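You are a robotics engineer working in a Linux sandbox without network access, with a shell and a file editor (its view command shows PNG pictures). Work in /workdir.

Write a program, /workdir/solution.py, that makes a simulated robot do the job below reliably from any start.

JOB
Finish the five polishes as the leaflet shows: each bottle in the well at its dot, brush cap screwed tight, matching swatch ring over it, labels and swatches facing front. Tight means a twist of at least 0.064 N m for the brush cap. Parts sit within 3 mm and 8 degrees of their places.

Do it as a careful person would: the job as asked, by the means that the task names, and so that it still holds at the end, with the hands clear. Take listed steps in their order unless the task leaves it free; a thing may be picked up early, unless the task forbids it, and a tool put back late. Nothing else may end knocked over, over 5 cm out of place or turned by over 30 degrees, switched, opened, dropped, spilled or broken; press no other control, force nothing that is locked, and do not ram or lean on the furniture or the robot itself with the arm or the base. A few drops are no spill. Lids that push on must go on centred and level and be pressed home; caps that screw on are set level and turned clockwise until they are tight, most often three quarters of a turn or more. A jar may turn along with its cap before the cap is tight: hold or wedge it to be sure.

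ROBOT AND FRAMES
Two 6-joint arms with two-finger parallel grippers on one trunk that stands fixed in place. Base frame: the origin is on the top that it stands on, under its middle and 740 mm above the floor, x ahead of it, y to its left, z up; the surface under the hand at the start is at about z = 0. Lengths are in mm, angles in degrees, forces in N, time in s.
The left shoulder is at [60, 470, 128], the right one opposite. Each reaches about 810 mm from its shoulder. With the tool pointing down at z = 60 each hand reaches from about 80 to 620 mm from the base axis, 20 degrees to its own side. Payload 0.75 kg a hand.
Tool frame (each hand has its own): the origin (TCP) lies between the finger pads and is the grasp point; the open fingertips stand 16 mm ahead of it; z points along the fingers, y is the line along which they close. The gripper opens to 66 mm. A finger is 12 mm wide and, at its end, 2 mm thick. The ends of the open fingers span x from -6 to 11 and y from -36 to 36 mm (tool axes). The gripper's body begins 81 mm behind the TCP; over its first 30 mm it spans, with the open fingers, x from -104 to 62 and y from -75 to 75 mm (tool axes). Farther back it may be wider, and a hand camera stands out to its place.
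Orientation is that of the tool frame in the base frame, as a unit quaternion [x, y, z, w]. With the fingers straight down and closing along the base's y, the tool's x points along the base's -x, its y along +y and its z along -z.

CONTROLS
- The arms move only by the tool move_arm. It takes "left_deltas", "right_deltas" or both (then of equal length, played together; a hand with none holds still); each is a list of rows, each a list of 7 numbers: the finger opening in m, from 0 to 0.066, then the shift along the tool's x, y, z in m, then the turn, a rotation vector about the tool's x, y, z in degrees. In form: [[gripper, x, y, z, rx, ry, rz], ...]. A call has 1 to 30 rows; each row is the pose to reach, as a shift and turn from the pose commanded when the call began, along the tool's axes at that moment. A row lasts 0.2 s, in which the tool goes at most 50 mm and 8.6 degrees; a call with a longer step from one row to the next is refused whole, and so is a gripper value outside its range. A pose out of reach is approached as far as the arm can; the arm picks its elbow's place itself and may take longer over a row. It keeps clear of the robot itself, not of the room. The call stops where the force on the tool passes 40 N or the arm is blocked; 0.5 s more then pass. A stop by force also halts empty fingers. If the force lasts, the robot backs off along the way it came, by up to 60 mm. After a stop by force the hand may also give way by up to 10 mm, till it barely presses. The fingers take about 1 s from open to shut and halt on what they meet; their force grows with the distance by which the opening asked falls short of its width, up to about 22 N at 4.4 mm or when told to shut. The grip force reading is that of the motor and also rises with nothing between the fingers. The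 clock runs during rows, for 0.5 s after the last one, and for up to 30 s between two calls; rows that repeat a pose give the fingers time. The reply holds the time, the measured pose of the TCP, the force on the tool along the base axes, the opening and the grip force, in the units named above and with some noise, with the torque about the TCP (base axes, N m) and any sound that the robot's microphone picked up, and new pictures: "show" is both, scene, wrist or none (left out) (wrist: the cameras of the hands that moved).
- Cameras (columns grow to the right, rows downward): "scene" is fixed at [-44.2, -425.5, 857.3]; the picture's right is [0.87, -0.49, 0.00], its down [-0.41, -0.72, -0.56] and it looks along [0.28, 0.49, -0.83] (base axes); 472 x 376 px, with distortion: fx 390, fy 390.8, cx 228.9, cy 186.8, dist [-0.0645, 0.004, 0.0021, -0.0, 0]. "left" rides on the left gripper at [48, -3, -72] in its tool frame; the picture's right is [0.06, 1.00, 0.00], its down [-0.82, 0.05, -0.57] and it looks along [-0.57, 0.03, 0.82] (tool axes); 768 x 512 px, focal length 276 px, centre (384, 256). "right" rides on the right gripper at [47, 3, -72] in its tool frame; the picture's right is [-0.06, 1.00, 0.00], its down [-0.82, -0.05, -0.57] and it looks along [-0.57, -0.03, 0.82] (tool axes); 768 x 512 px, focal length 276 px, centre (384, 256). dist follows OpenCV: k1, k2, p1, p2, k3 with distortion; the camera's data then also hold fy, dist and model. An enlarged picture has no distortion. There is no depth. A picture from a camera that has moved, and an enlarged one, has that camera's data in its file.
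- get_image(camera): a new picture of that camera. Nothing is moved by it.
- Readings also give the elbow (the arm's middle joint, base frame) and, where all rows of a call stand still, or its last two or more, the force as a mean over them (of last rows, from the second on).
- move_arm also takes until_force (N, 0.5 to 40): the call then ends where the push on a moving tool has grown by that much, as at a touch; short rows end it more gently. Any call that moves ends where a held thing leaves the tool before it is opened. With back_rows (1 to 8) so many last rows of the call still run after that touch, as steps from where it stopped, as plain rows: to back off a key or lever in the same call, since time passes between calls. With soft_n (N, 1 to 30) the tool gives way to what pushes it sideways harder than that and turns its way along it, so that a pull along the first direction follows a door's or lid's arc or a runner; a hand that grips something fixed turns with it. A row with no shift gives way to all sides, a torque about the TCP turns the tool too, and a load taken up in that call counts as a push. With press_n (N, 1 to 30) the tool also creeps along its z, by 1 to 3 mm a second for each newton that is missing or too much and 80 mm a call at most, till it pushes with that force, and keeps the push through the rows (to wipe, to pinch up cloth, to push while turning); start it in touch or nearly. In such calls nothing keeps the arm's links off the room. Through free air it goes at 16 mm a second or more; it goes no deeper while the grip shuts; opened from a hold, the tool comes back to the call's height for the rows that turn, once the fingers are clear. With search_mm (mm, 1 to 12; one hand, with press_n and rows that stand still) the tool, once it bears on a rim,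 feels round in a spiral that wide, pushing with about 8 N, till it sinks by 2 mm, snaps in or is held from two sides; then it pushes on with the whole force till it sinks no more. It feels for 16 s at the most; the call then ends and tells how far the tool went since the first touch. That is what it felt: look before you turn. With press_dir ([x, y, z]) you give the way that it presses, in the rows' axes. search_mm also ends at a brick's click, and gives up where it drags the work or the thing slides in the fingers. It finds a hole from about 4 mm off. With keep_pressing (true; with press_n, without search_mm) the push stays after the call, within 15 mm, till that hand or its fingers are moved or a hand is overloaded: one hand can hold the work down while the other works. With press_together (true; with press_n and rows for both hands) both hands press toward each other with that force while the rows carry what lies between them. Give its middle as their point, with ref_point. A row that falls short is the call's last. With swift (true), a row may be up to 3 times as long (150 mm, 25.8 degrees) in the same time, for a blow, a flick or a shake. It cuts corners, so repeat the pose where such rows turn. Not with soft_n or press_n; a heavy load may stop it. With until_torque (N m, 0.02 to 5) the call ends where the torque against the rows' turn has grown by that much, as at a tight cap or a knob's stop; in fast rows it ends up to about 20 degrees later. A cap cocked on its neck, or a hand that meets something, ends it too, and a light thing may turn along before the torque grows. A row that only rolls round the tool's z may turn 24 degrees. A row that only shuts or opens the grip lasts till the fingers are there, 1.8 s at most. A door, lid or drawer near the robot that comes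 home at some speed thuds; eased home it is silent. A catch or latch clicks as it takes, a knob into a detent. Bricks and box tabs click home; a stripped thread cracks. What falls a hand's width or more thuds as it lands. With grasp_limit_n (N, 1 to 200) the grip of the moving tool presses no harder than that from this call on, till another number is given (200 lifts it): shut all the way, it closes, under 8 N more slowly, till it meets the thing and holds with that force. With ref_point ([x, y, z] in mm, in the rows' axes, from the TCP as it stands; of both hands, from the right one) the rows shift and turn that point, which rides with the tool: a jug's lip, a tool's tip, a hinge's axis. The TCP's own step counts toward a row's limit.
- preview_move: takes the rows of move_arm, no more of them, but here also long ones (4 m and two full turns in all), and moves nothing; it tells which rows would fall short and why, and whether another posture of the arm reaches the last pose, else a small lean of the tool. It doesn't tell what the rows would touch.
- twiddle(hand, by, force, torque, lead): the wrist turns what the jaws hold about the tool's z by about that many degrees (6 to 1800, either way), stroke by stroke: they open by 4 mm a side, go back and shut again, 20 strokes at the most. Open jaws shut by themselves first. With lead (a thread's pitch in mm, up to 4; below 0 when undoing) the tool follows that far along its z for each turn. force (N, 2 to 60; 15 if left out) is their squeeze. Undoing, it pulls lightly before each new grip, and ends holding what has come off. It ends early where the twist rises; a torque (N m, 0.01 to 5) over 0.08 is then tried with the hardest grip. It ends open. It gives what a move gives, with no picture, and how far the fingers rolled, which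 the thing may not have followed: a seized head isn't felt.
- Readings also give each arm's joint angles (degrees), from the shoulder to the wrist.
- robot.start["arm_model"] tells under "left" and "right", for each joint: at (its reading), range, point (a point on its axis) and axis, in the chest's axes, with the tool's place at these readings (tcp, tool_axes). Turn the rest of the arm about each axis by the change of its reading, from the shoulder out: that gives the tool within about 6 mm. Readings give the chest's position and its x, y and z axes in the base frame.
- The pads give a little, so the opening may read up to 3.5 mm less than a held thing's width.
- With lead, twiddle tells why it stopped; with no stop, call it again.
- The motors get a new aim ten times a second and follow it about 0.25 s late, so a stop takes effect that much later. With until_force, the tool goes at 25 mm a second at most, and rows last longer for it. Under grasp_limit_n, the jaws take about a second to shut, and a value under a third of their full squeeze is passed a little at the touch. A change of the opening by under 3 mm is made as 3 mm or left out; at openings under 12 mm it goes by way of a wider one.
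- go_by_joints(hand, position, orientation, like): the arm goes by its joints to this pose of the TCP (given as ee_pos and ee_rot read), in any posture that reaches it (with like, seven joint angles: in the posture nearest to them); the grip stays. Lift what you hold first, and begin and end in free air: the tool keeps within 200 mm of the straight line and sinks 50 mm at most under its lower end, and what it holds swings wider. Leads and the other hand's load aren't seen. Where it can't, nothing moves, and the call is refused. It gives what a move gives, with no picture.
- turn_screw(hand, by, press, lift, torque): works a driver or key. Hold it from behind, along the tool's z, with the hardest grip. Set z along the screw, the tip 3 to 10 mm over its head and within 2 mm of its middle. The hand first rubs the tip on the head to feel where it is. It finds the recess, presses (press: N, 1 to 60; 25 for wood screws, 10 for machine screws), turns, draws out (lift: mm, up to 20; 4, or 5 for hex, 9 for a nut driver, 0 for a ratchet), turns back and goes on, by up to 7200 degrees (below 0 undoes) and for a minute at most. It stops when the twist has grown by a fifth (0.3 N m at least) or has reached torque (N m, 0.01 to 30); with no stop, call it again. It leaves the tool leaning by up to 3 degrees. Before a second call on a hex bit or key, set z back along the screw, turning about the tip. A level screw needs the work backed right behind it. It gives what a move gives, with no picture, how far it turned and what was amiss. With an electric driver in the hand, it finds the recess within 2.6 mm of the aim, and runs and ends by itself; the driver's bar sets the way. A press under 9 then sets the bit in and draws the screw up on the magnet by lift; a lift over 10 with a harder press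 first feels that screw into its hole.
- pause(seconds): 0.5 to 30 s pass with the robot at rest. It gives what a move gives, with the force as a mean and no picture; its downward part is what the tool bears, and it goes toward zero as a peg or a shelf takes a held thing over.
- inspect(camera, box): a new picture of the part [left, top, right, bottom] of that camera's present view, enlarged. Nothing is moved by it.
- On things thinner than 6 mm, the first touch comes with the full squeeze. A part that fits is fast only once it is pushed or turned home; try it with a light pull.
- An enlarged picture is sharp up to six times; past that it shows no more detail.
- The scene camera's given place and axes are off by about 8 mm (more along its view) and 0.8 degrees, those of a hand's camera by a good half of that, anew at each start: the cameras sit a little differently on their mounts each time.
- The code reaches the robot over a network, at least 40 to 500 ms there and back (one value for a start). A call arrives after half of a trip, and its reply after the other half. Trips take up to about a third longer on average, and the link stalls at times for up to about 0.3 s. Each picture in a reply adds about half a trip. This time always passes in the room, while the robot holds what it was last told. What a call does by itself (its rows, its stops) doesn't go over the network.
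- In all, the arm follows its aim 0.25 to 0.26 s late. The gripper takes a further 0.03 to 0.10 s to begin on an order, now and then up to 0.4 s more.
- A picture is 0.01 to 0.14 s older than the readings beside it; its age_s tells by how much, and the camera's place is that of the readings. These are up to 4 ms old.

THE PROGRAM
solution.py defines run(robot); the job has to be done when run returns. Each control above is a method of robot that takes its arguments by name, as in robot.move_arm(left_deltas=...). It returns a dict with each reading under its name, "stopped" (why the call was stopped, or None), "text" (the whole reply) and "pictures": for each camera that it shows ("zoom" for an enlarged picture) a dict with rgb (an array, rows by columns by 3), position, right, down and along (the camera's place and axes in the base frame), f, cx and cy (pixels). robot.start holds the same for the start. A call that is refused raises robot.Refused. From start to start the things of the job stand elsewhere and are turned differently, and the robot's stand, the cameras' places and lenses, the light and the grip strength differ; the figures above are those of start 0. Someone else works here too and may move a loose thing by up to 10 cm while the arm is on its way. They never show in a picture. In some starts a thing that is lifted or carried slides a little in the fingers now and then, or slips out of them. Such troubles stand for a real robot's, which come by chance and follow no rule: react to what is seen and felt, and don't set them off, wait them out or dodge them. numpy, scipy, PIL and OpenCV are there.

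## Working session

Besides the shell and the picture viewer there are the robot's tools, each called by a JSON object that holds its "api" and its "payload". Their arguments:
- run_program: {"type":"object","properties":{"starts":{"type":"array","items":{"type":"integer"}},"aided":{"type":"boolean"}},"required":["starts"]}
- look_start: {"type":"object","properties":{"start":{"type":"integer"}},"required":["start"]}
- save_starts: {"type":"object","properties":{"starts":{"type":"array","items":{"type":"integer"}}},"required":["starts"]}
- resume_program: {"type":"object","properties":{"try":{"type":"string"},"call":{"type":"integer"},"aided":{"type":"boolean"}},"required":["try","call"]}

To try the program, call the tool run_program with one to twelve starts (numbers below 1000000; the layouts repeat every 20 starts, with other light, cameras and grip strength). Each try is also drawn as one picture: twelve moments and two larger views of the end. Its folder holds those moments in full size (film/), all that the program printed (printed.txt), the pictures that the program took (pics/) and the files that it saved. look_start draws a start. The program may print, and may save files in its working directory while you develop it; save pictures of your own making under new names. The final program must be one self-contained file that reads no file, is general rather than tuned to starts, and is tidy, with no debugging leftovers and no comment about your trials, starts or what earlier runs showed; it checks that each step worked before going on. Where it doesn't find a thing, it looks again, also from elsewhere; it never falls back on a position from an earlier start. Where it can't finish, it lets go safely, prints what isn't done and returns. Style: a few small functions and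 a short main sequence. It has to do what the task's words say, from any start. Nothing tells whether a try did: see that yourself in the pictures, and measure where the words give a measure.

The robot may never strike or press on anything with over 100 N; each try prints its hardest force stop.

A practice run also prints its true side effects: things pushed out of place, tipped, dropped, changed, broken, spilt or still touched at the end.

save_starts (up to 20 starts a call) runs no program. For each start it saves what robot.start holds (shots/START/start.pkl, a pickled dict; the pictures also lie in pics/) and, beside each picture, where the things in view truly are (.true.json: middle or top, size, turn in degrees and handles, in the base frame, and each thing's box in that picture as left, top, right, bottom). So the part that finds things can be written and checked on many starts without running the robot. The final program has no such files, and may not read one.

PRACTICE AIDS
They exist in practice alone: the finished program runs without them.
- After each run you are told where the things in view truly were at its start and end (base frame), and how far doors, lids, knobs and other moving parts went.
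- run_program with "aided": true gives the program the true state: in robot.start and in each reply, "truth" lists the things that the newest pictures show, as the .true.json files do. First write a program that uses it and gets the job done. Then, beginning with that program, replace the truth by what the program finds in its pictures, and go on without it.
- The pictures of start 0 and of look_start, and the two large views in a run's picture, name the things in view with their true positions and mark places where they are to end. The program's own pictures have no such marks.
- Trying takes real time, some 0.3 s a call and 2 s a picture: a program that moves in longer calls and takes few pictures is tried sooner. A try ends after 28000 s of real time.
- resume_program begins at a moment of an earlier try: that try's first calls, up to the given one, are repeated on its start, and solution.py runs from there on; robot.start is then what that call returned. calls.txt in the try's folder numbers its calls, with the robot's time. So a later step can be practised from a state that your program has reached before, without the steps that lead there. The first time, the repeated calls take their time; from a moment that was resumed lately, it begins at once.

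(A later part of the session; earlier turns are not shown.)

{"api": "run_program", "payload": {"starts": [321,322,308,312,314,317,320,326]}}

```text
start 321: the program ran to its end; ended at 1118 s after 707 calls; force stops 0; side effects: none; picture: runs/025_start321/film.png
truly, at the start (base frame, mm): house color rack middle [311.0, 48.0, 11.0], turned -93.0 degrees; house polish bottle middle [266.0, 421.0, 30.0], turned -87.0 degrees; house polish bottle middle [260.0, 353.0, 30.0], turned -101.0 degrees; house polish bottle middle [251.0, 267.0, 30.0], turned -139.0 degrees; house polish bottle middle [335.0, 384.0, 30.0], turned -98.0 degrees; house polish bottle middle [349.0, 311.0, 30.0], turned -162.0 degrees; swatch ring middle [243.0, -164.0, 19.0], turned -90.0 degrees; swatch ring middle [243.0, -210.0, 19.0], turned -90.0 degrees; swatch ring middle [243.0, -256.0, 19.0], turned -90.0 degrees; swatch ring middle [243.0, -302.0, 19.0], turned -90.0 degrees; swatch ring middle [244.0, -362.0, 19.0], turned 77.0 degrees; brush cap middle [312.0, -165.0, 41.0], turned -90.0 degrees; brush cap middle [312.0, -211.0, 41.0], turned -90.0 degrees; brush cap middle [312.0, -257.0, 41.0], turned -90.0 degrees; brush cap middle [285.0, -310.0, 15.0], turned 86.0 degrees; brush cap middle [312.0, -349.0, 41.0], turned -90.0 degrees
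truly, at the end (base frame, mm): house color rack middle [311.0, 47.0, 11.0], turned -93.0 degrees; house polish bottle middle [318.0, 48.0, 33.0], turned -93.0 degrees; house polish bottle middle [311.0, -68.0, 33.0], turned -93.0 degrees; house polish bottle middle [323.0, 163.0, 33.0], turned -95.0 degrees; house polish bottle middle [321.0, 105.0, 33.0], turned -95.0 degrees; house polish bottle middle [315.0, -11.0, 33.0], turned -94.0 degrees; swatch ring middle [313.0, -10.0, 58.0], turned -94.0 degrees; swatch ring middle [321.0, 163.0, 58.0], turned -94.0 degrees; swatch ring middle [310.0, -69.0, 58.0], turned -93.0 degrees; swatch ring middle [318.0, 48.0, 58.0], turned -96.0 degrees; swatch ring middle [319.0, 105.0, 58.0], turned -95.0 degrees; brush cap middle [323.0, 163.0, 48.0], turned -53.0 degrees; brush cap middle [321.0, 105.0, 48.0], turned -121.0 degrees; brush cap middle [318.0, 48.0, 48.0], turned -66.0 degrees; brush cap middle [311.0, -68.0, 48.0], turned 147.0 degrees; brush cap middle [315.0, -11.0, 48.0], turned -69.0 degrees

start 322: the program ran to its end; ended at 935 s after 576 calls; force stops 2, the hardest at 46 N; side effects: none; picture: runs/025_start322/film.png
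truly, at the start (base frame, mm): house color rack middle [340.0, -64.0, 11.0], turned -91.0 degrees; house polish bottle middle [312.0, 348.0, 30.0], turned -84.0 degrees; house polish bottle middle [328.0, 281.0, 30.0], turned 111.0 degrees; house polish bottle middle [322.0, 201.0, 30.0], turned -53.0 degrees; house polish bottle middle [383.0, 314.0, 30.0], turned -95.0 degrees; house polish bottle middle [382.0, 243.0, 30.0], turned -81.0 degrees; swatch ring middle [311.0, -268.0, 19.0], turned -90.0 degrees; swatch ring middle [311.0, -314.0, 19.0], turned -90.0 degrees; swatch ring middle [311.0, -360.0, 19.0], turned -90.0 degrees; swatch ring middle [311.0, -406.0, 19.0], turned -90.0 degrees; swatch ring middle [311.0, -452.0, 19.0], turned -90.0 degrees; brush cap middle [380.0, -268.0, 41.0], turned -90.0 degrees; brush cap middle [380.0, -314.0, 41.0], turned -90.0 degrees; brush cap middle [380.0, -360.0, 41.0], turned -90.0 degrees; brush cap middle [411.0, -391.0, 15.0], turned -99.0 degrees; brush cap middle [380.0, -452.0, 41.0], turned -90.0 degrees
truly, at the end (base frame, mm): house color rack middle [340.0, -64.0, 11.0], turned -91.0 degrees; house polish bottle middle [345.0, -64.0, 33.0], turned -91.0 degrees; house polish bottle middle [344.0, -179.0, 33.0], turned -92.0 degrees; house polish bottle middle [350.0, 52.0, 33.0], turned -92.0 degrees; house polish bottle middle [348.0, -6.0, 33.0], turned -92.0 degrees; house polish bottle middle [344.0, -122.0, 33.0], turned -92.0 degrees; swatch ring middle [300.0, -258.0, 19.0], turned -96.0 degrees; swatch ring middle [296.0, -304.0, 19.0], turned -96.0 degrees; swatch ring middle [291.0, -350.0, 19.0], turned -96.0 degrees; swatch ring middle [287.0, -396.0, 19.0], turned -96.0 degrees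; swatch ring middle [282.0, -441.0, 19.0], turned -96.0 degrees; brush cap middle [350.0, 52.0, 54.0], turned -31.0 degrees; brush cap middle [348.0, -6.0, 54.0], turned -56.0 degrees; brush cap middle [345.0, -64.0, 54.0], turned 120.0 degrees; brush cap middle [386.0, -390.0, 15.0], turned 168.0 degrees; brush cap middle [344.0, -122.0, 54.0], turned -51.0 degrees
^^^^
  File "solution.py", line 1581, in work_through
    queue = [polish for polish in queue if not attempt(bench, step, polish)]
                                               ~~~~~~~^^^^^^^^^^^^^^^^^^^^^
  File "solution.py", line 1566, in attempt
    DBG.note('=====', step.__name__, polish.colour)  #DBG
    ~~~~~~~~^^^^^^^^^^^^^^^^^^^^^^^^^^^^^^^^^^^^^^^
  File "solution.py", line 1623, in note
    if a[0] == '=====' and DBG.troubles > 12: raise RuntimeError('enough troubles')
                                              ^^^^^^^^^^^^^^^^^^^^^^^^^^^^^^^^^^^^^
RuntimeError: enough troubles

start 308: the program ran to its end; ended at 621 s after 368 calls; force stops 0; side effects: none; picture: runs/025_start308/film.png
truly, at the start (base frame, mm): house color rack middle [285.0, 40.0, 11.0], turned -96.0 degrees; house polish bottle middle [266.0, 430.0, 30.0], turned -89.0 degrees; house polish bottle middle [258.0, 363.0, 30.0], turned -103.0 degrees; house polish bottle middle [255.0, 295.0, 30.0], turned -92.0 degrees; house polish bottle middle [334.0, 391.0, 30.0], turned -100.0 degrees; house polish bottle middle [338.0, 335.0, 30.0], turned 124.0 degrees; swatch ring middle [261.0, -168.0, 19.0], turned -90.0 degrees; swatch ring middle [261.0, -214.0, 19.0], turned -90.0 degrees; swatch ring middle [261.0, -260.0, 19.0], turned -90.0 degrees; swatch ring middle [261.0, -306.0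, 19.0], turned -90.0 degrees; swatch ring middle [261.0, -352.0, 19.0], turned -90.0 degrees; brush cap middle [357.0, -161.0, 15.0], turned 10.0 degrees; brush cap middle [330.0, -214.0, 41.0], turned -90.0 degrees; brush cap middle [330.0, -260.0, 41.0], turned -90.0 degrees; brush cap middle [330.0, -306.0, 41.0], turned -90.0 degrees; brush cap middle [330.0, -352.0, 41.0], turned -90.0 degrees
truly, at the end (base frame, mm): house color rack middle [285.0, 40.0, 11.0], turned -96.0 degrees; house polish bottle middle [291.0, 39.0, 33.0], turned -96.0 degrees; house polish bottle middle [278.0, -76.0, 33.0], turned -97.0 degrees; house polish bottle middle [305.0, 154.0, 33.0], turned -97.0 degrees; house polish bottle middle [299.0, 97.0, 33.0], turned -97.0 degrees; house polish bottle middle [284.0, -19.0, 33.0], turned -96.0 degrees; swatch ring middle [261.0, -168.0, 19.0], turned -90.0 degrees; swatch ring middle [261.0, -214.0, 19.0], turned -90.0 degrees; swatch ring middle [261.0, -260.0, 19.0], turned -90.0 degrees; swatch ring middle [261.0, -306.0, 19.0], turned -90.0 degrees; swatch ring middle [261.0, -352.0, 19.0], turned -90.0 degrees; brush cap middle [357.0, -160.0, 15.0], turned 10.0 degrees; brush cap middle [305.0, 154.0, 54.0], turned -92.0 degrees; brush cap middle [299.0, 97.0, 54.0], turned -104.0 degrees; brush cap middle [291.0, 39.0, 54.0], turned -93.0 degrees; brush cap middle [284.0, -19.0, 54.0], turned -44.0 degrees
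^^^^
  File "solution.py", line 1581, in work_through
    queue = [polish for polish in queue if not attempt(bench, step, polish)]
                                               ~~~~~~~^^^^^^^^^^^^^^^^^^^^^
  File "solution.py", line 1566, in attempt
    DBG.note('=====', step.__name__, polish.colour)  #DBG
    ~~~~~~~~^^^^^^^^^^^^^^^^^^^^^^^^^^^^^^^^^^^^^^^
  File "solution.py", line 1623, in note
    if a[0] == '=====' and DBG.troubles > 12: raise RuntimeError('enough troubles')
                                              ^^^^^^^^^^^^^^^^^^^^^^^^^^^^^^^^^^^^^
RuntimeError: enough troubles

start 312: the program ran to its end; ended at 1340 s after 782 calls; force stops 0; side effects: none; picture: runs/025_start312/film.png
truly, at the start (base frame, mm): house color rack middle [328.0, -14.0, 11.0], turned -82.0 degrees; house polish bottle middle [340.0, 394.0, 30.0], turned -91.0 degrees; house polish bottle middle [329.0, 327.0, 30.0], turned -105.0 degrees; house polish bottle middle [324.0, 259.0, 30.0], turned -94.0 degrees; house polish bottle middle [406.0, 352.0, 30.0], turned -102.0 degrees; house polish bottle middle [396.0, 282.0, 30.0], turned -88.0 degrees; swatch ring middle [311.0, -218.0, 19.0], turned -90.0 degrees; swatch ring middle [311.0, -264.0, 19.0], turned -90.0 degrees; swatch ring middle [311.0, -310.0, 19.0], turned -90.0 degrees; swatch ring middle [311.0, -356.0, 19.0], turned -90.0 degrees; swatch ring middle [311.0, -402.0, 19.0], turned -90.0 degrees; brush cap middle [352.0, -229.0, 15.0], turned 87.0 degrees; brush cap middle [380.0, -264.0, 41.0], turned -90.0 degrees; brush cap middle [380.0, -310.0, 41.0], turned -90.0 degrees; brush cap middle [380.0, -356.0, 41.0], turned -90.0 degrees; brush cap middle [380.0, -402.0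, 41.0], turned -90.0 degrees
truly, at the end (base frame, mm): house color rack middle [328.0, -14.0, 11.0], turned -82.0 degrees; house polish bottle middle [334.0, -13.0, 33.0], turned -82.0 degrees; house polish bottle middle [352.0, -127.0, 33.0], turned -82.0 degrees; house polish bottle middle [318.0, 102.0, 33.0], turned -84.0 degrees; house polish bottle middle [327.0, 45.0, 33.0], turned -82.0 degrees; house polish bottle middle [343.0, -70.0, 33.0], turned -84.0 degrees; swatch ring middle [342.0, -70.0, 58.0], turned -80.0 degrees; swatch ring middle [316.0, 103.0, 58.0], turned -83.0 degrees; swatch ring middle [350.0, -127.0, 58.0], turned -80.0 degrees; swatch ring middle [333.0, -13.0, 58.0], turned -77.0 degrees; swatch ring middle [325.0, 45.0, 58.0], turned -82.0 degrees; brush cap middle [343.0, -70.0, 48.0], turned 173.0 degrees; brush cap middle [318.0, 102.0, 48.0], turned -39.0 degrees; brush cap middle [327.0, 45.0, 48.0], turned -112.0 degrees; brush cap middle [334.0, -13.0, 48.0], turned -7.0 degrees; brush cap middle [352.0, -127.0, 48.0], turned -55.0 degrees

start 314: the program ran to its end; ended at 738 s after 403 calls; force stops 0; side effects: none; picture: runs/025_start314/film.png
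truly, at the start (base frame, mm): house color rack middle [373.0, -57.0, 11.0], turned -87.0 degrees; house polish bottle middle [309.0, 313.0, 30.0], turned -115.0 degrees; house polish bottle middle [311.0, 239.0, 30.0], turned 82.0 degrees; house polish bottle middle [316.0, 152.0, 30.0], turned 47.0 degrees; house polish bottle middle [385.0, 284.0, 30.0], turned -99.0 degrees; house polish bottle middle [382.0, 184.0, 30.0], turned -162.0 degrees; swatch ring middle [300.0, -265.0, 19.0], turned -94.0 degrees; swatch ring middle [297.0, -311.0, 19.0], turned -94.0 degrees; swatch ring middle [294.0, -357.0, 19.0], turned -94.0 degrees; swatch ring middle [291.0, -403.0, 19.0], turned -94.0 degrees; swatch ring middle [288.0, -449.0, 19.0], turned -94.0 degrees; brush cap middle [368.0, -270.0, 41.0], turned -94.0 degrees; brush cap middle [390.0, -315.0, 15.0], turned -90.0 degrees; brush cap middle [362.0, -361.0, 41.0], turned -94.0 degrees; brush cap middle [359.0, -407.0, 41.0], turned -94.0 degrees; brush cap middle [356.0, -453.0, 41.0], turned -94.0 degrees
truly, at the end (base frame, mm): house color rack middle [373.0, -57.0, 11.0], turned -87.0 degrees; house polish bottle middle [378.0, -57.0, 33.0], turned -87.0 degrees; house polish bottle middle [385.0, -172.0, 33.0], turned -88.0 degrees; house polish bottle middle [373.0, 59.0, 33.0], turned -87.0 degrees; house polish bottle middle [376.0, 1.0, 33.0], turned -87.0 degrees; house polish bottle middle [382.0, -115.0, 33.0], turned -87.0 degrees; swatch ring middle [300.0, -265.0, 19.0], turned -94.0 degrees; swatch ring middle [297.0, -311.0, 19.0], turned -94.0 degrees; swatch ring middle [294.0, -357.0, 19.0], turned -94.0 degrees; swatch ring middle [291.0, -403.0, 19.0], turned -94.0 degrees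; swatch ring middle [288.0, -449.0, 19.0], turned -94.0 degrees; brush cap middle [373.0, 59.0, 54.0], turned -69.0 degrees; brush cap middle [390.0, -315.0, 15.0], turned -174.0 degrees; brush cap middle [376.0, 1.0, 54.0], turned 8.0 degrees; brush cap middle [378.0, -57.0, 54.0], turned -51.0 degrees; brush cap middle [382.0, -115.0, 54.0], turned -55.0 degrees
^^^^
  File "solution.py", line 1581, in work_through
    queue = [polish for polish in queue if not attempt(bench, step, polish)]
                                               ~~~~~~~^^^^^^^^^^^^^^^^^^^^^
  File "solution.py", line 1566, in attempt
    DBG.note('=====', step.__name__, polish.colour)  #DBG
    ~~~~~~~~^^^^^^^^^^^^^^^^^^^^^^^^^^^^^^^^^^^^^^^
  File "solution.py", line 1623, in note
    if a[0] == '=====' and DBG.troubles > 12: raise RuntimeError('enough troubles')
                                              ^^^^^^^^^^^^^^^^^^^^^^^^^^^^^^^^^^^^^
RuntimeError: enough troubles

start 317: the program ran to its end; ended at 1368 s after 857 calls; force stops 0; side effects: ring teal is still touched; picture: runs/025_start317/film.png
truly, at the start (base frame, mm): house color rack middle [352.0, -22.0, 11.0], turned -91.0 degrees; house polish bottle middle [306.0, 329.0, 30.0], turned -82.0 degrees; house polish bottle middle [307.0, 253.0, 30.0], turned 7.0 degrees; house polish bottle middle [311.0, 193.0, 30.0], turned -85.0 degrees; house polish bottle middle [377.0, 298.0, 30.0], turned -93.0 degrees; house polish bottle middle [379.0, 227.0, 30.0], turned -79.0 degrees; swatch ring middle [331.0, -257.0, 19.0], turned -93.0 degrees; swatch ring middle [329.0, -303.0, 19.0], turned -93.0 degrees; swatch ring middle [326.0, -349.0, 19.0], turned -93.0 degrees; swatch ring middle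 [324.0, -395.0, 19.0], turned -93.0 degrees; swatch ring middle [319.0, -456.0, 19.0], turned 104.0 degrees; brush cap middle [400.0, -261.0, 41.0], turned -93.0 degrees; brush cap middle [398.0, -307.0, 41.0], turned -93.0 degrees; brush cap middle [395.0, -353.0, 41.0], turned -93.0 degrees; brush cap middle [419.0, -403.0, 15.0], turned -97.0 degrees; brush cap middle [390.0, -445.0, 41.0], turned -93.0 degrees
truly, at the end (base frame, mm): house color rack middle [352.0, -22.0, 11.0], turned -91.0 degrees; house polish bottle middle [59.0, -105.0, 15.0], turned 1.0 degrees; house polish bottle middle [356.0, -138.0, 33.0], turned -94.0 degrees; house polish bottle middle [361.0, 93.0, 33.0], turned -93.0 degrees; house polish bottle middle [360.0, 36.0, 33.0], turned -93.0 degrees; house polish bottle middle [357.0, -80.0, 33.0], turned -93.0 degrees; swatch ring middle [329.0, -254.0, 19.0], turned -95.0 degrees; swatch ring middle [359.0, 93.0, 58.0], turned -92.0 degrees; swatch ring middle [321.0, -346.0, 19.0], turned -95.0 degrees; swatch ring middle [263.0, -58.0, 252.0], turned -74.0 degrees; swatch ring middle [358.0, 37.0, 58.0], turned -92.0 degrees; brush cap middle [361.0, 93.0, 48.0], turned -89.0 degrees; brush cap middle [360.0, 36.0, 48.0], turned 14.0 degrees; brush cap middle [75.0, -105.0, 15.0], turned -89.0 degrees; brush cap middle [356.0, -138.0, 48.0], turned 101.0 degrees; brush cap middle [357.0, -80.0, 48.0], turned 30.0 degrees
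^^^^
  File "solution.py", line 1581, in work_through
    queue = [polish for polish in queue if not attempt(bench, step, polish)]
                                               ~~~~~~~^^^^^^^^^^^^^^^^^^^^^
  File "solution.py", line 1566, in attempt
    DBG.note('=====', step.__name__, polish.colour)  #DBG
    ~~~~~~~~^^^^^^^^^^^^^^^^^^^^^^^^^^^^^^^^^^^^^^^
  File "solution.py", line 1623, in note
    if a[0] == '=====' and DBG.troubles > 12: raise RuntimeError('enough troubles')
                                              ^^^^^^^^^^^^^^^^^^^^^^^^^^^^^^^^^^^^^
RuntimeError: enough troubles

start 320: the program ran to its end; ended at 1092 s after 628 calls; force stops 0; side effects: none; picture: runs/025_start320/film.png
truly, at the start (base frame, mm): house color rack middle [358.0, 57.0, 11.0], turned 100.0 degrees; house polish bottle middle [284.0, 418.0, 30.0], turned -89.0 degrees; house polish bottle middle [254.0, 334.0, 30.0], turned -39.0 degrees; house polish bottle middle [273.0, 283.0, 30.0], turned -92.0 degrees; house polish bottle middle [352.0, 379.0, 30.0], turned -100.0 degrees; house polish bottle middle [341.0, 288.0, 30.0], turned 80.0 degrees; swatch ring middle [245.0, -149.0, 19.0], turned -89.0 degrees; swatch ring middle [245.0, -195.0, 19.0], turned -89.0 degrees; swatch ring middle [246.0, -241.0, 19.0], turned -89.0 degrees; swatch ring middle [246.0, -287.0, 19.0], turned -89.0 degrees; swatch ring middle [247.0, -333.0, 19.0], turned -89.0 degrees; brush cap middle [314.0, -148.0, 41.0], turned -89.0 degrees; brush cap middle [314.0, -194.0, 41.0], turned -89.0 degrees; brush cap middle [315.0, -240.0, 41.0], turned -89.0 degrees; brush cap middle [315.0, -286.0, 41.0], turned -89.0 degrees; brush cap middle [316.0, -332.0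, 41.0], turned -89.0 degrees
truly, at the end (base frame, mm): house color rack middle [358.0, 57.0, 11.0], turned 100.0 degrees; house polish bottle middle [352.0, 57.0, 33.0], turned 99.0 degrees; house polish bottle middle [332.0, 170.0, 33.0], turned 97.0 degrees; house polish bottle middle [373.0, -58.0, 33.0], turned 98.0 degrees; house polish bottle middle [362.0, -1.0, 33.0], turned 97.0 degrees; house polish bottle middle [342.0, 113.0, 33.0], turned 100.0 degrees; swatch ring middle [345.0, 114.0, 58.0], turned 99.0 degrees; swatch ring middle [375.0, -59.0, 58.0], turned 99.0 degrees; swatch ring middle [334.0, 171.0, 58.0], turned 98.0 degrees; swatch ring middle [355.0, 57.0, 58.0], turned 98.0 degrees; swatch ring middle [364.0, 0.0, 58.0], turned 100.0 degrees; brush cap middle [332.0, 170.0, 48.0], turned -111.0 degrees; brush cap middle [342.0, 113.0, 48.0], turned -51.0 degrees; brush cap middle [352.0, 57.0, 48.0], turned -95.0 degrees; brush cap middle [362.0, -1.0, 48.0], turned -75.0 degrees; brush cap middle [373.0, -58.0, 48.0], turned -75.0 degrees

start 326: the program ran to its end; ended at 1802 s after 957 calls; force stops 2, the hardest at 47 N; side effects: ring red is still touched; picture: runs/025_start326/film.png
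truly, at the start (base frame, mm): house color rack middle [367.0, 47.0, 11.0], turned 95.0 degrees; house polish bottle middle [289.0, 421.0, 30.0], turned -91.0 degrees; house polish bottle middle [279.0, 354.0, 30.0], turned -105.0 degrees; house polish bottle middle [274.0, 286.0, 30.0], turned -94.0 degrees; house polish bottle middle [355.0, 380.0, 30.0], turned -102.0 degrees; house polish bottle middle [346.0, 309.0, 30.0], turned -88.0 degrees; swatch ring middle [258.0, -156.0, 19.0], turned -92.0 degrees; swatch ring middle [256.0, -202.0, 19.0], turned -92.0 degrees; swatch ring middle [255.0, -248.0, 19.0], turned -92.0 degrees; swatch ring middle [253.0, -294.0, 19.0], turned -92.0 degrees; swatch ring middle [251.0, -340.0, 19.0], turned -92.0 degrees; brush cap middle [327.0, -159.0, 41.0], turned -92.0 degrees; brush cap middle [325.0, -205.0, 41.0], turned -92.0 degrees; brush cap middle [323.0, -251.0, 41.0], turned -92.0 degrees; brush cap middle [322.0, -296.0, 41.0], turned -92.0 degrees; brush cap middle [320.0, -342.0, 41.0], turned -92.0 degrees
truly, at the end (base frame, mm): house color rack middle [367.0, 47.0, 11.0], turned 95.0 degrees; house polish bottle middle [361.0, 47.0, 33.0], turned 95.0 degrees; house polish bottle middle [351.0, 163.0, 33.0], turned 94.0 degrees; house polish bottle middle [150.0, 33.0, 24.0], turned -102.0 degrees; house polish bottle middle [365.0, -12.0, 33.0], turned 94.0 degrees; house polish bottle middle [356.0, 104.0, 33.0], turned 93.0 degrees; swatch ring middle [358.0, 104.0, 58.0], turned 93.0 degrees; swatch ring middle [348.0, -55.0, 263.0], turned -90.0 degrees; swatch ring middle [352.0, 162.0, 58.0], turned 95.0 degrees; swatch ring middle [363.0, 47.0, 58.0], turned 91.0 degrees; swatch ring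 middle [368.0, -12.0, 58.0], turned 94.0 degrees; brush cap middle [351.0, 163.0, 48.0], turned -57.0 degrees; brush cap middle [356.0, 104.0, 48.0], turned -65.0 degrees; brush cap middle [361.0, 47.0, 48.0], turned -82.0 degrees; brush cap middle [365.0, -12.0, 48.0], turned -82.0 degrees; brush cap middle [150.0, 33.0, 39.0], turned 113.0 degrees
The right hand is not clear yet: stopped in row 7 (right hand): the force on the tool passed its limit at 43 N (the readings are from after the stop); the commanded pose is now the measured one
The right hand is not clear yet: stopped in row 13 (right hand): the force on the tool passed its limit at 47 N (the readings are from after the stop); the commanded pose is now the measured one
^^^^
  File "solution.py", line 1581, in work_through
    queue = [polish for polish in queue if not attempt(bench, step, polish)]
                                               ~~~~~~~^^^^^^^^^^^^^^^^^^^^^
  File "solution.py", line 1566, in attempt
    DBG.note('=====', step.__name__, polish.colour)  #DBG
    ~~~~~~~~^^^^^^^^^^^^^^^^^^^^^^^^^^^^^^^^^^^^^^^
  File "solution.py", line 1623, in note
    if a[0] == '=====' and DBG.troubles > 12: raise RuntimeError('enough troubles')
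                                              ^^^^^^^^^^^^^^^^^^^^^^^^^^^^^^^^^^^^^
RuntimeError: enough troubles
```

```bash
cd /workdir && wc -l src/*.py && cat tr.sh && ./tr.sh 025 12 | cut -c1-260 | head -120
```

```text
  275 src/a_shapes.py
  245 src/b_vision.py
  269 src/c_arm.py
  347 src/d_bench.py
  478 src/e_job.py
   42 src/z_dbg.py
 1656 total
#!/bin/bash
# first troubles per step
for d in runs/$1_start*; do echo "== ${d##*start}"; grep -E "=====|TROUBLE" $d/log.txt | awk '/=====/{s=$5" "$6; next} {t=$0; sub(/^.*TROUBLE /,"",t); t=substr(t,1,60); k=s": "t; if(!(k in n)){o[++m]=k; f[k]=$1" "$3}; n[k]++} END{for(i=1;i<=m;i++) print "  "f[o[i]], o[i], "x"n[o[i]]}' | head -${2:-7}; done
== 308
  125 v23 stand_bottle purple: the purple bottle is no longer where it was x1
  477 v83 seat_cap pink: neither hand can take the gold cap x12
== 312
  157 v21 stand_bottle teal: stopped in row 10 (left hand): the held thing left the tool; x1
  605 v88 seat_cap purple: the rack is not as it was x5
  682 v100 seat_cap pink: the gold cap is no longer where it was x1
  1250 v148 hang_ring teal: the rack is not as it was x1
== 314
  586 v81 seat_cap pink: neither hand can take the gold cap x13
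== 317
  420 v65 seat_cap yellow: the gold cap does not go in x1
  450 v71 seat_cap yellow: the cap has not slipped over the neck x2
  718 v113 seat_cap purple: the cap does not slip over the neck x1
  766 v122 seat_cap pink: the rack is not as it was x5
  1331 v164 hang_ring teal: the ring does not sit right x1
  1350 v168 hang_ring teal: the rack is not as it was x3
== 320
== 321
  478 v76 seat_cap pink: the rack is not as it was x5
== 322
  528 v76 seat_cap yellow: the cap does not slip over the neck x1
  685 v99 seat_cap teal: the cap does not slip over the neck x1
  787 v111 seat_cap pink: stopped in row 11 (right hand): the force on the tool passed x1
  810 v112 seat_cap pink: stopped in row 6 (right hand): the force on the tool passed  x1
  816 v112 seat_cap pink: neither hand can take the gold cap x9
== 326
  1282 v116 hang_ring teal: the ring does not sit right x1
  1421 v129 hang_ring red: the ring does not sit right x1
  1457 v136 hang_ring red: the rack is not as it was x8
  1611 v159 hang_ring red: the rack is nowhere to be seen x3
```

```bash
cd /workdir && cat src/e_job.py
```

```text
# ---------------------------------------------------------------- handling

def over(tool, height):
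    """The tool's pose drawn up by this much in the plane between its fingers."""
    up = np.array([0, 0, 1]) - tool[2, 1] * tool[:3, 1]
    return frame(up / norm(up) * height) @ tool


def aside(tool, distance):
    """The tool's pose shifted toward its camera's side; less so the more it leans that way already."""
    side = tool[:3, 0] * (1, 1, 0)
    return frame(side / norm(side) * distance * max(0, 1 - tilt_of(tool @ DOWN) / 35)) @ tool


def holding(arm, part):
    return -3.7 < arm.gap - part.shape.width < 3


def see_in_hand(arm, view, floor=-np.inf):
    """Measures where the part now sits between the pads. What is under the floor is hidden."""
    part, expected, pad = arm.held, arm.carried, arm.pose @ frame(arm.held.shape.pad)
    if not holding(arm, part):
        raise Trouble(f"the {part} has slipped out")
    shape = HeldCap if part.shape is Cap else seen_as(part.shape, arm.hold @ DOWN)
    if shape is not HeldCap:
        view = copy.copy(view)
        view.clear = np.pad(np.ones(np.subtract(view.clear.shape, 6), "f4"), 3)

    def fitted(guess):
        return refine(view, shape, guess, (2, .5, 2, .7, 2, 1.5), floor, 3, .2, pad)

    poses = [pad @ frame(turn=(0, pitch, 0)) @ inv(pad) @ expected for pitch in span(20, 2)]
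    shifts = grid(span(8.4, .6), [0], span(9, .6)) @ pad[:3, :3].T
    still, slid = fitted(expected), fitted(match(view, shape, poses, shifts, floor=floor, least=.2))
    pose, fit = slid if slid[1] > still[1] + .05 else still
    pose = face_swatch(view, pose) if shape is Ring else pose
    DBG.fit(view, shape, pose, fit, floor)  #DBG
    DBG.note('in hand', part, still[1], slid[1], offset(expected, pose))  #DBG
    if fit > .5:
        arm.hold = inv(pose) @ arm.pose
    part.pose = arm.carried


def grab(bench, arm, part, hold):
    """Closes the fingers on the part, after a last look at it from just above."""
    arm.opening, boxes = Fingers.open, bench.obstacles(part)
    for _ in range(2):
        bench.go(arm, over(part.approach(arm, hold, boxes)[1], 44))
        view, expected = arm.look(part.middle, 2), part.middle
        if not any(bench.see(view, part, reach, [turned(part.pose, expected, yaw) for yaw in (-7, 7)]) for reach in (8, 25)):
            part.lose(expected)
            raise Trouble(f"the {part} is no longer where it was")
        if part.shape is Bottle and norm(part.middle - expected) > 15:
            part.front_known = False
        if norm(part.middle - expected) < 9:
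            break
    tool = part.approach(arm, hold, boxes)[1]
    arm.grip(part.opening)
    top = put(part.pose, part.shape.solids[0])[:, 2].max()
    arm.settle(over(tool, top + 4 - put(tool, (0, 0, Fingers.tip))[2]), 1.5)
    if part.lies and part.shape is Cap:
        scoop(arm, tool, part.tool(hold))
    else:
        arm.shift(tool, 4)
        arm.settle(tool, 1)
    arm.grip(0)
    DBG.note('gap', arm.gap, offset(tool, arm.pose))  #DBG
    if not holding(arm, part):
        raise Trouble(f"the fingers have missed the {part}")
    arm.held, arm.hold = part, hold @ frame(offset(part.pose @ hold, arm.pose)[:3] * (1, 0, 1))


def scoop(arm, tool, righted):
    """Goes down to the ground round a lying cap. A rolled hand then rights itself, which rolls the cap off the wall."""
    arm.shift(over(tool, -1), 3, touching=True)
    DBG.note('scoop', np.degrees(np.arcsin(tool[2, 1])), offset(tool, arm.pose), arm.reply[arm.side + '_force'])  #DBG
    DBG.peek(arm)  #DBG
    if norm(overhang(tool)) > .1:
        arm.opening = Cap.width + 3
        arm.shift(frame(35 * overhang(tool)) @ righted, 3, touching=True)
        DBG.note('swept', offset(frame(35 * overhang(tool)) @ righted, arm.pose), arm.reply[arm.side + '_force'])  #DBG
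        DBG.peek(arm)  #DBG


def hover(bench, arm, goal, height, zoom=2):
    """Carries the part to a little over the goal, and gives a view of both."""
    bench.go(arm, aside(raised(goal @ arm.hold, height), -20 * (arm.held.shape is Ring)))
    view = arm.look(np.vstack([put(arm.pose, arm.load), put(goal, (0, 0, -25))]), zoom)
    see_in_hand(arm, view)
    return view


def lower(arm, goal, entry, end, tries=1, point=(0, 0, 0)):
    """Lowers the part to this end height over the goal. At the entry height that point of it has to slip in.

    Further tries aim a little beside the goal, first toward the shoulder, for the arm tends to reach too far.
    """
    tool, point = goal @ arm.hold, put(inv(arm.hold), point)
    inward = bearing(arm.chain.shoulder - goal[:3, 3]) + LUCK.uniform(-4, 4) * arm.doubt

    def reaches(aim, height):
        arm.shift(raised(aim, height), 3, touching=True)
        left = put(arm.pose, point) - put(raised(aim, height), point)
        DBG.note('lowered', height, left, arm.reply[arm.side + '_force'])  #DBG
        return left[2] < 5 - min(height, 0)

    for k in range(tries):
        aim = frame(put(spin(inward + 120 * (k - 1)), (1.7 if k else 0, 0, 0))) @ tool
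        arm.shift(raised(aim, entry + 4), 6)
        arm.settle(raised(aim, entry + 4), 1, point)
        if (entry - 9 < end or reaches(aim, entry - 9)) and reaches(tool, end):
            return
    raise Trouble(f"the {arm.held} does not go in")


def release(arm):
    """Lets go, draws back and gives a view of the part."""
    part, arm.held.pose = arm.held, arm.carried
    arm.grip(part.shape.width + 10)
    arm.held = None
    return step_back(arm, part)


def step_back(arm, part):
    above = arm.within_reach(raised(arm.pose, 44))
    arm.shift(above, 8)
    arm.opening = Fingers.open
    arm.shift(arm.within_reach(aside(arm.aloft(above, arm.load), 30)), 8)
    return arm.look(part.middle, 2)


def set_down(bench, arm, place):
    part = arm.held
    hover(bench, arm, place, 15, 1.5)
    lower(arm, place, 0, -4)
    if not bench.see(release(arm), part, 8):
        part.lose(place[:3, 3])


def pick_up(bench, part, goals):
    """Lifts the part with the hand and grasp that take it to the goals most easily, or to a place on the way."""
    bench.search([part])
    if part.pose is None:
        raise Trouble(f"the {part} is nowhere to be seen")
    bench.read_label(part)
    cost, arm, hold = np.inf, None, None
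    for ends in bench.stages(part, goals):
        cost, arm, hold = min((cost, arm, hold), bench.plan(part, ends), key=cost_of)
        if cost < 60:
            break
    if arm is None:
        raise Trouble(f"neither hand can take the {part}")
    DBG.note('PLAN', part, len(ends), cost, arm.side, 'lean', tilt_of(hold @ DOWN), arm.joints(part.tool(hold)))  #DBG
    grab(bench, arm, part, hold)
    arm.shift(arm.within_reach(over(arm.pose, 35)), 6)
    return arm


def next_stop(bench, arm, stages):
    """The easiest end for the held part in the first of these stages that the hand can reach, and that stage."""
    for ends in stages:
        cost, end = easiest_end(arm, arm.held.shape, arm.pose, arm.hold, ends, bench.obstacles())
        if end is not None:
            DBG.note('END', cost, end[:3, 3], tilt_of(end), arm.joints(end @ arm.hold))  #DBG
            return end, ends
    raise Trouble(f"the hand can take the {arm.held} nowhere")


def fetch(bench, part, goal):
    """Gets the part into a hand that can take it to the goal, by way of the table if need be.

    Gives the arm and the goal, which for a cap is turned to suit the hand.
    """
    goals = [(0, goal @ spin(turn)) for turn in (Cap.turns if part.shape is Cap else [0])]
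    for _ in range(5):
        arm = next((arm for arm in bench.arms if arm.held is part), None) or pick_up(bench, part, goals)
        end, stage = next_stop(bench, arm, bench.stages(part, goals))
        if stage is goals:
            return arm, end
        set_down(bench, arm, end)
    raise Trouble(f"the {part} can't be brought to its place")


def recover(bench):
    """Draws the hands up from whatever they touch, and notes what they have dropped."""
    for arm in bench.arms:
        if arm.held and not holding(arm, arm.held):
            arm.held.lose(arm.pose[:3, 3])
            arm.held = None
        if not arm.held and arm.gap < 40:
            arm.grip(arm.gap + 10)
        arm.shift(arm.within_reach(arm.aloft(arm.pose, arm.load)), 8)


def leave(bench, arm):
    """Lays down what the hand still holds, and parks it."""
    part = arm.held
    if part:
        stages = ([(0, place @ spin(turn)) for place in bench.free_places(part, tilt) for turn in part.shape.turns]
                  for tilt in ((90, 65, 0) if part.shape is Cap else (0, 90)))
        set_down(bench, arm, next_stop(bench, arm, stages)[0])
    bench.park(arm)


# ---------------------------------------------------------------- the leaflet's steps

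def require(bench, arm, seen):
    """A place in the rack that isn't seen where it was has moved with the rack."""
    if not seen:
        bench.move_rack(on_table(bench.search_rack(arm)[2]))
        raise Trouble("the rack is not as it was")


def confirmed(bench, polish, part, test, view=None):
    """Tells whether the part passes the test, in the view at hand or else in one from the front."""
    if view and test(bench, view, polish):
        return True
    view = bench.look_at_front(polish)
    if test(bench, view, polish):
        return True
    if not bench.see(view, part, 8):
        part.lose(part.middle)
    return False


def bottle_sits(bench, view, polish):
    """Tells whether the view shows the bottle down in its well, its label to the front."""
    bench.see_rack(view)
    if not bench.see(view, polish.bottle, 8):
        return False
    bench.see_label(view, polish.bottle)
    DBG.note('BOTTLE', offset(bench.well(polish), polish.bottle.pose))  #DBG
    return (abs(offset(bench.well(polish), polish.bottle.pose)) < (3.5, 3.5, 3.5, 4, 4, 7)).all()


def stand_bottle(bench, polish):
    bottle, depth = polish.bottle, Rack.half[2] - Rack.floor
    arm, goal = fetch(bench, bottle, level(bench.well(polish)))
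    require(bench, arm, bench.see_rack(hover(bench, arm, goal, depth + 14, 1.3)))
    lower(arm, level(bench.well(polish)), depth, -2, tries=4)
    if not confirmed(bench, polish, bottle, bottle_sits, release(arm)):
        raise Trouble("the bottle does not sit right in its well")


def see_neck(bench, view, polish):
    """The top of the neck, as it is unless the brush tips the bottle; None if the view doesn't show the bottle."""
    well, bottle = level(bench.well(polish)), polish.bottle
    last = frame((*np.clip(offset(well, bottle.pose)[:2], -8, 8), 0), (0, 0, np.clip(yaw_of(inv(well) @ bottle.pose), -5, 5)))
    bottle.pose = well @ last
    if not bench.see(view, bottle, 6, [well]):
        return None
    return put(level(bottle.pose) if tilt_of(bottle.pose) > 2 else bottle.pose, (0, 0, Bottle.neck))


def rim_height(bench, view, polish):
    """How high the cap's rim is over the bottle's shoulder; infinite unless the view shows the cap upright there."""
    bench.see_rack(view)
    polish.cap.pose = level(bench.well(polish, Bottle.height + 5))
    seen = bench.see(view, polish.cap, 10)
    DBG.note('RIM', offset(bench.well(polish, Bottle.height), polish.cap.pose), tilt_of(polish.cap.pose))  #DBG
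    return offset(bench.well(polish, Bottle.height), polish.cap.pose)[2] if seen and tilt_of(polish.cap.pose) < 4 else np.inf


def cap_is_on(bench, view, polish):
    return rim_height(bench, view, polish) < Bottle.neck - Bottle.height - 1.5


def cap_is_down(bench, view, polish):
    return rim_height(bench, view, polish) < 3.5


def neck_aim(view, neck, felt):
    """Where to set the cap next. The heights felt so far tell the neck's depth in the view; the aim spirals out."""
    ray = (neck - view.camera[:3, 3]) / norm(neck - view.camera[:3, 3])
    higher = np.clip(np.median(felt) - neck[2], -3, 3) if felt else 0
    spiral = put(spin(137.5 * len(felt)), (.3 * np.sqrt(max(len(felt) - 3, 0)), 0, 0))
    return neck + ray * higher * ray[2] / (ray[2] ** 2 + .1) + spiral


def peck(bench, arm, polish):
    """Sets the cap lightly on the neck, again and again, till it slips over it. Its brush is in the bottle.

    Once on, the cap holds the bottle and would lift it, so the hand rises only after a look or a clear miss.
    """
    felt = []
    for _ in range(40):
        view = arm.look(put(arm.carried, [(0, 0, -30), (0, 0, 15)]), 3)
        see_in_hand(arm, view, bench.well(polish, Bottle.neck)[2, 3])
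        above = rim_over_shoulder(view, arm.carried, polish.colour) - (Bottle.neck - Bottle.height)
        DBG.note('hovering', above, 'tilt', tilt_of(arm.carried))  #DBG
        if above < -2.5:
            return
        if above < 3:
            arm.nod(9 - above)
            continue
        neck = see_neck(bench, view, polish)
        if neck is None or norm((arm.carried[:3, 3] - neck)[:2]) > 5:
            raise Trouble("the brush has missed the bottle")
        if len(felt) == 14 or tilt_of(polish.bottle.pose) > 6:
            break
        aim = neck_aim(view, neck, felt)
        if tilt_of(arm.carried) > 2.5:
            arm.shift(frame(aim + (0, 0, 9), (0, 0, yaw_of(arm.carried))) @ arm.hold, 3)
        arm.line_up(inv(arm.hold)[:3, 3], aim)
        with suppress(Trouble):
            arm.nod(aim[2] - 6 - arm.carried[2, 3])
        felt.append(arm.carried[2, 3])
        DBG.note('PECK', len(felt), arm.carried[:3, 3] - aim, 'aim', aim - neck)  #DBG
        if felt[-1] > aim[2] - 1.2:
            arm.nod(9)
    raise Trouble("the cap does not slip over the neck")


def choose_cap(bench, polish):
    """The cap that is in a hand or on this bottle already, or else the free one that is easiest to take."""
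    taken = [other.cap for other in bench.polishes if other is not polish]
    free = [cap for cap in bench.caps if cap not in taken]
    if all(cap.pose is None for cap in free):
        bench.search(free[:1])
    free = [cap for cap in free if cap.pose is not None]
    if not free:
        raise Trouble("there is no cap to be seen")
    return min(free, key=lambda cap: (cap in bench.resting() and not on_neck(bench, polish, cap), cap.lies, -cap.pose[1, 3]))


def on_neck(bench, polish, cap):
    return cap in bench.resting() and norm(offset(bench.well(polish, Bottle.neck), cap.pose)[:3]) < 14


def seat_cap(bench, polish):
    cap = polish.cap = choose_cap(bench, polish)
    if on_neck(bench, polish, cap):
        _, arm, hold = bench.plan(cap, [(0, cap.pose)])
        if arm is None:
            raise Trouble("neither hand can take the cap")
        grab(bench, arm, cap, hold)
    else:
        arm, goal = fetch(bench, cap, level(bench.well(polish, Bottle.neck)))
        neck = see_neck(bench, hover(bench, arm, goal, Cap.brush + 9, 2.5), polish)
        require(bench, arm, neck is not None)
        goal[:3, 3] = neck
        lower(arm, goal, Cap.brush, 10, point=(0, 0, -Cap.brush))
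    peck(bench, arm, polish)
    arm.nod(min(bench.well(polish, Bottle.neck - 8)[2, 3] - arm.carried[2, 3], -1))
    if not confirmed(bench, polish, cap, cap_is_on, release(arm)):
        raise Trouble("the cap has not slipped over the neck")


def tighten(arm, tool):
    """Turns the cap clockwise, stroke by stroke, till it twists back at the fingers. Tells whether it does."""
    for _ in range(4):
        arm.settle(tool, 1)
        arm.grip(0, force=16)
        if abs(arm.gap - Cap.width) > 3.7:
            break
        twist = arm.roll(280, 10, until_torque=.09)
        DBG.note('stroke', arm.reply['stopped'], twist, arm.q[5], arm.gap, offset(tool, arm.pose)[:3])  #DBG
        tight = bool(arm.reply["stopped"]) and any(arm.roll(9, 3) > .095 for _ in range(3))
        DBG.note('  then', tight, arm.reply[arm.side + '_torque'][2], arm.q[5], arm.gap, offset(tool, arm.pose)[:3])  #DBG
        arm.grip(Cap.width + 9)
        if tight:
            return True
        arm.roll(arm.joints(tool)[5] - arm.q[5], 20)
    arm.grip(Cap.width + 9)
    return False


def screw_cap(bench, polish):
    if polish.fault and not confirmed(bench, polish, polish.cap, cap_is_on):
        seat_cap(bench, polish)
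    cap = polish.cap
    arm = min(bench.arms, key=lambda arm: norm(arm.chain.shoulder - cap.middle))

    def wound_back():
        tool = arm.within_reach(frame(cap.middle - (0, 0, Cap.height / 2)) @ grasp(Cap, 0, 0, (0, 0, 6)))
        return arm.posed(np.r_[arm.joints(tool)[:5], -150])

    arm.opening = Fingers.open
    bench.go(arm, raised(wound_back(), 42))
    require(bench, arm, bench.see(arm.look(cap.middle, 2.5), cap, 10))
    arm.grip(Cap.width + 9)
    arm.shift(wound_back(), 5)
    tight = tighten(arm, wound_back())
    view = step_back(arm, cap)
    if not (tight and confirmed(bench, polish, cap, cap_is_down, view)):
        raise Trouble("the cap is not screwed down tight")


def ring_goal(bench, polish):
    """The ring's place on the bottle's shoulder. Tightening has turned the bottle by the play that it has in its well."""
    return level(bench.well(polish, Bottle.height)) @ spin(-1.5)


def ring_sits(bench, view, polish):
    """Tells whether the view shows the ring round the foot of the cap, its swatch to the front."""
    ring, cap = polish.ring, polish.cap
    bench.see_rack(view)
    if not bench.see(view, cap):
        return False
    ring.pose = frame(put(cap.pose, (0, 0, -1)), (0, 0, yaw_of(ring.pose)))
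    if not bench.see(view, ring, 1.5):
        return False
    top = put(cap.pose, (0, 0, Cap.height))
    below = view.height_over(put(ring.pose, (0, 0, Ring.height)), top)
    DBG.note('RING', below, offset(ring_goal(bench, polish), ring.pose), top - put(bench.well(polish), (0, 0, 71)))  #DBG
    return (abs(below - (Cap.height + 1 - Ring.height)) < 3
            and (abs(offset(ring_goal(bench, polish), ring.pose)) < (4.5, 4.5, 5, 6, 6, 5)).all())


def hang_ring(bench, polish):
    ring, cap = polish.ring, polish.cap
    arm, goal = fetch(bench, ring, ring_goal(bench, polish))
    require(bench, arm, bench.see(hover(bench, arm, goal, Cap.height + 13), cap))
    goal[:3, 3] = put(cap.pose, (0, 0, Cap.height)) - (0, 0, Cap.height + 1)
    lower(arm, goal, Cap.height + 1, -1, tries=3)
    view = release(arm)
    if not confirmed(bench, polish, ring, ring_sits, view if view.eye(goal)[1] < 0 else None):
        raise Trouble("the ring does not sit right")


def attempt(bench, step, polish):
    """Tries the step a few times, each time with more chance in the choice of ways. Tells whether it has worked."""
    for doubt in (0, 0, 5, 10, 15):
        bench.left.doubt = bench.right.doubt = doubt
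        try:
            if polish.fault:
                recover(bench)
            DBG.note('=====', step.__name__, polish.colour)  #DBG
            step(bench, polish)
            polish.fault = None
            return True
        except (Trouble, bench.left.robot.Refused) as trouble:
            polish.fault = str(trouble)
            DBG.note('TROUBLE', trouble)  #DBG
    clear_hands(bench)
    return False


def work_through(bench, step, polishes):
    """Does the step for each polish that is in order so far. One that it fails with is put off till after the others."""
    queue = [polish for polish in polishes if polish.fault is None]
    for _ in range(3):
        queue = [polish for polish in queue if not attempt(bench, step, polish)]


def clear_hands(bench):
    for arm in bench.arms:
        for _ in range(3):
            try:
                recover(bench)
                leave(bench, arm)
                break
            except (Trouble, arm.robot.Refused) as trouble:
                print(f"The {arm.side} hand is not clear yet: {trouble}")


def run(robot):
    bench = Bench(robot)
    DBG.bench = bench  #DBG
    try:
        bench.calibrate(bench.right)
        bench.calibrate(bench.left)
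        from_left = sorted(bench.polishes, key=lambda polish: -bench.well(polish)[1, 3])
        bench.search(bench.bottles)
        work_through(bench, stand_bottle, from_left[::-1])
        bench.search(bench.caps + bench.rings)
        bench.note_holder()
        work_through(bench, seat_cap, from_left)
        work_through(bench, screw_cap, from_left[::-1])
        work_through(bench, hang_ring, from_left)
    except (Trouble, robot.Refused) as trouble:
        print(f"The job is not done: {trouble}")
    clear_hands(bench)
    for polish in bench.polishes:
        if polish.fault:
            print(f"The {polish.colour} polish is not done: {polish.fault}")
```

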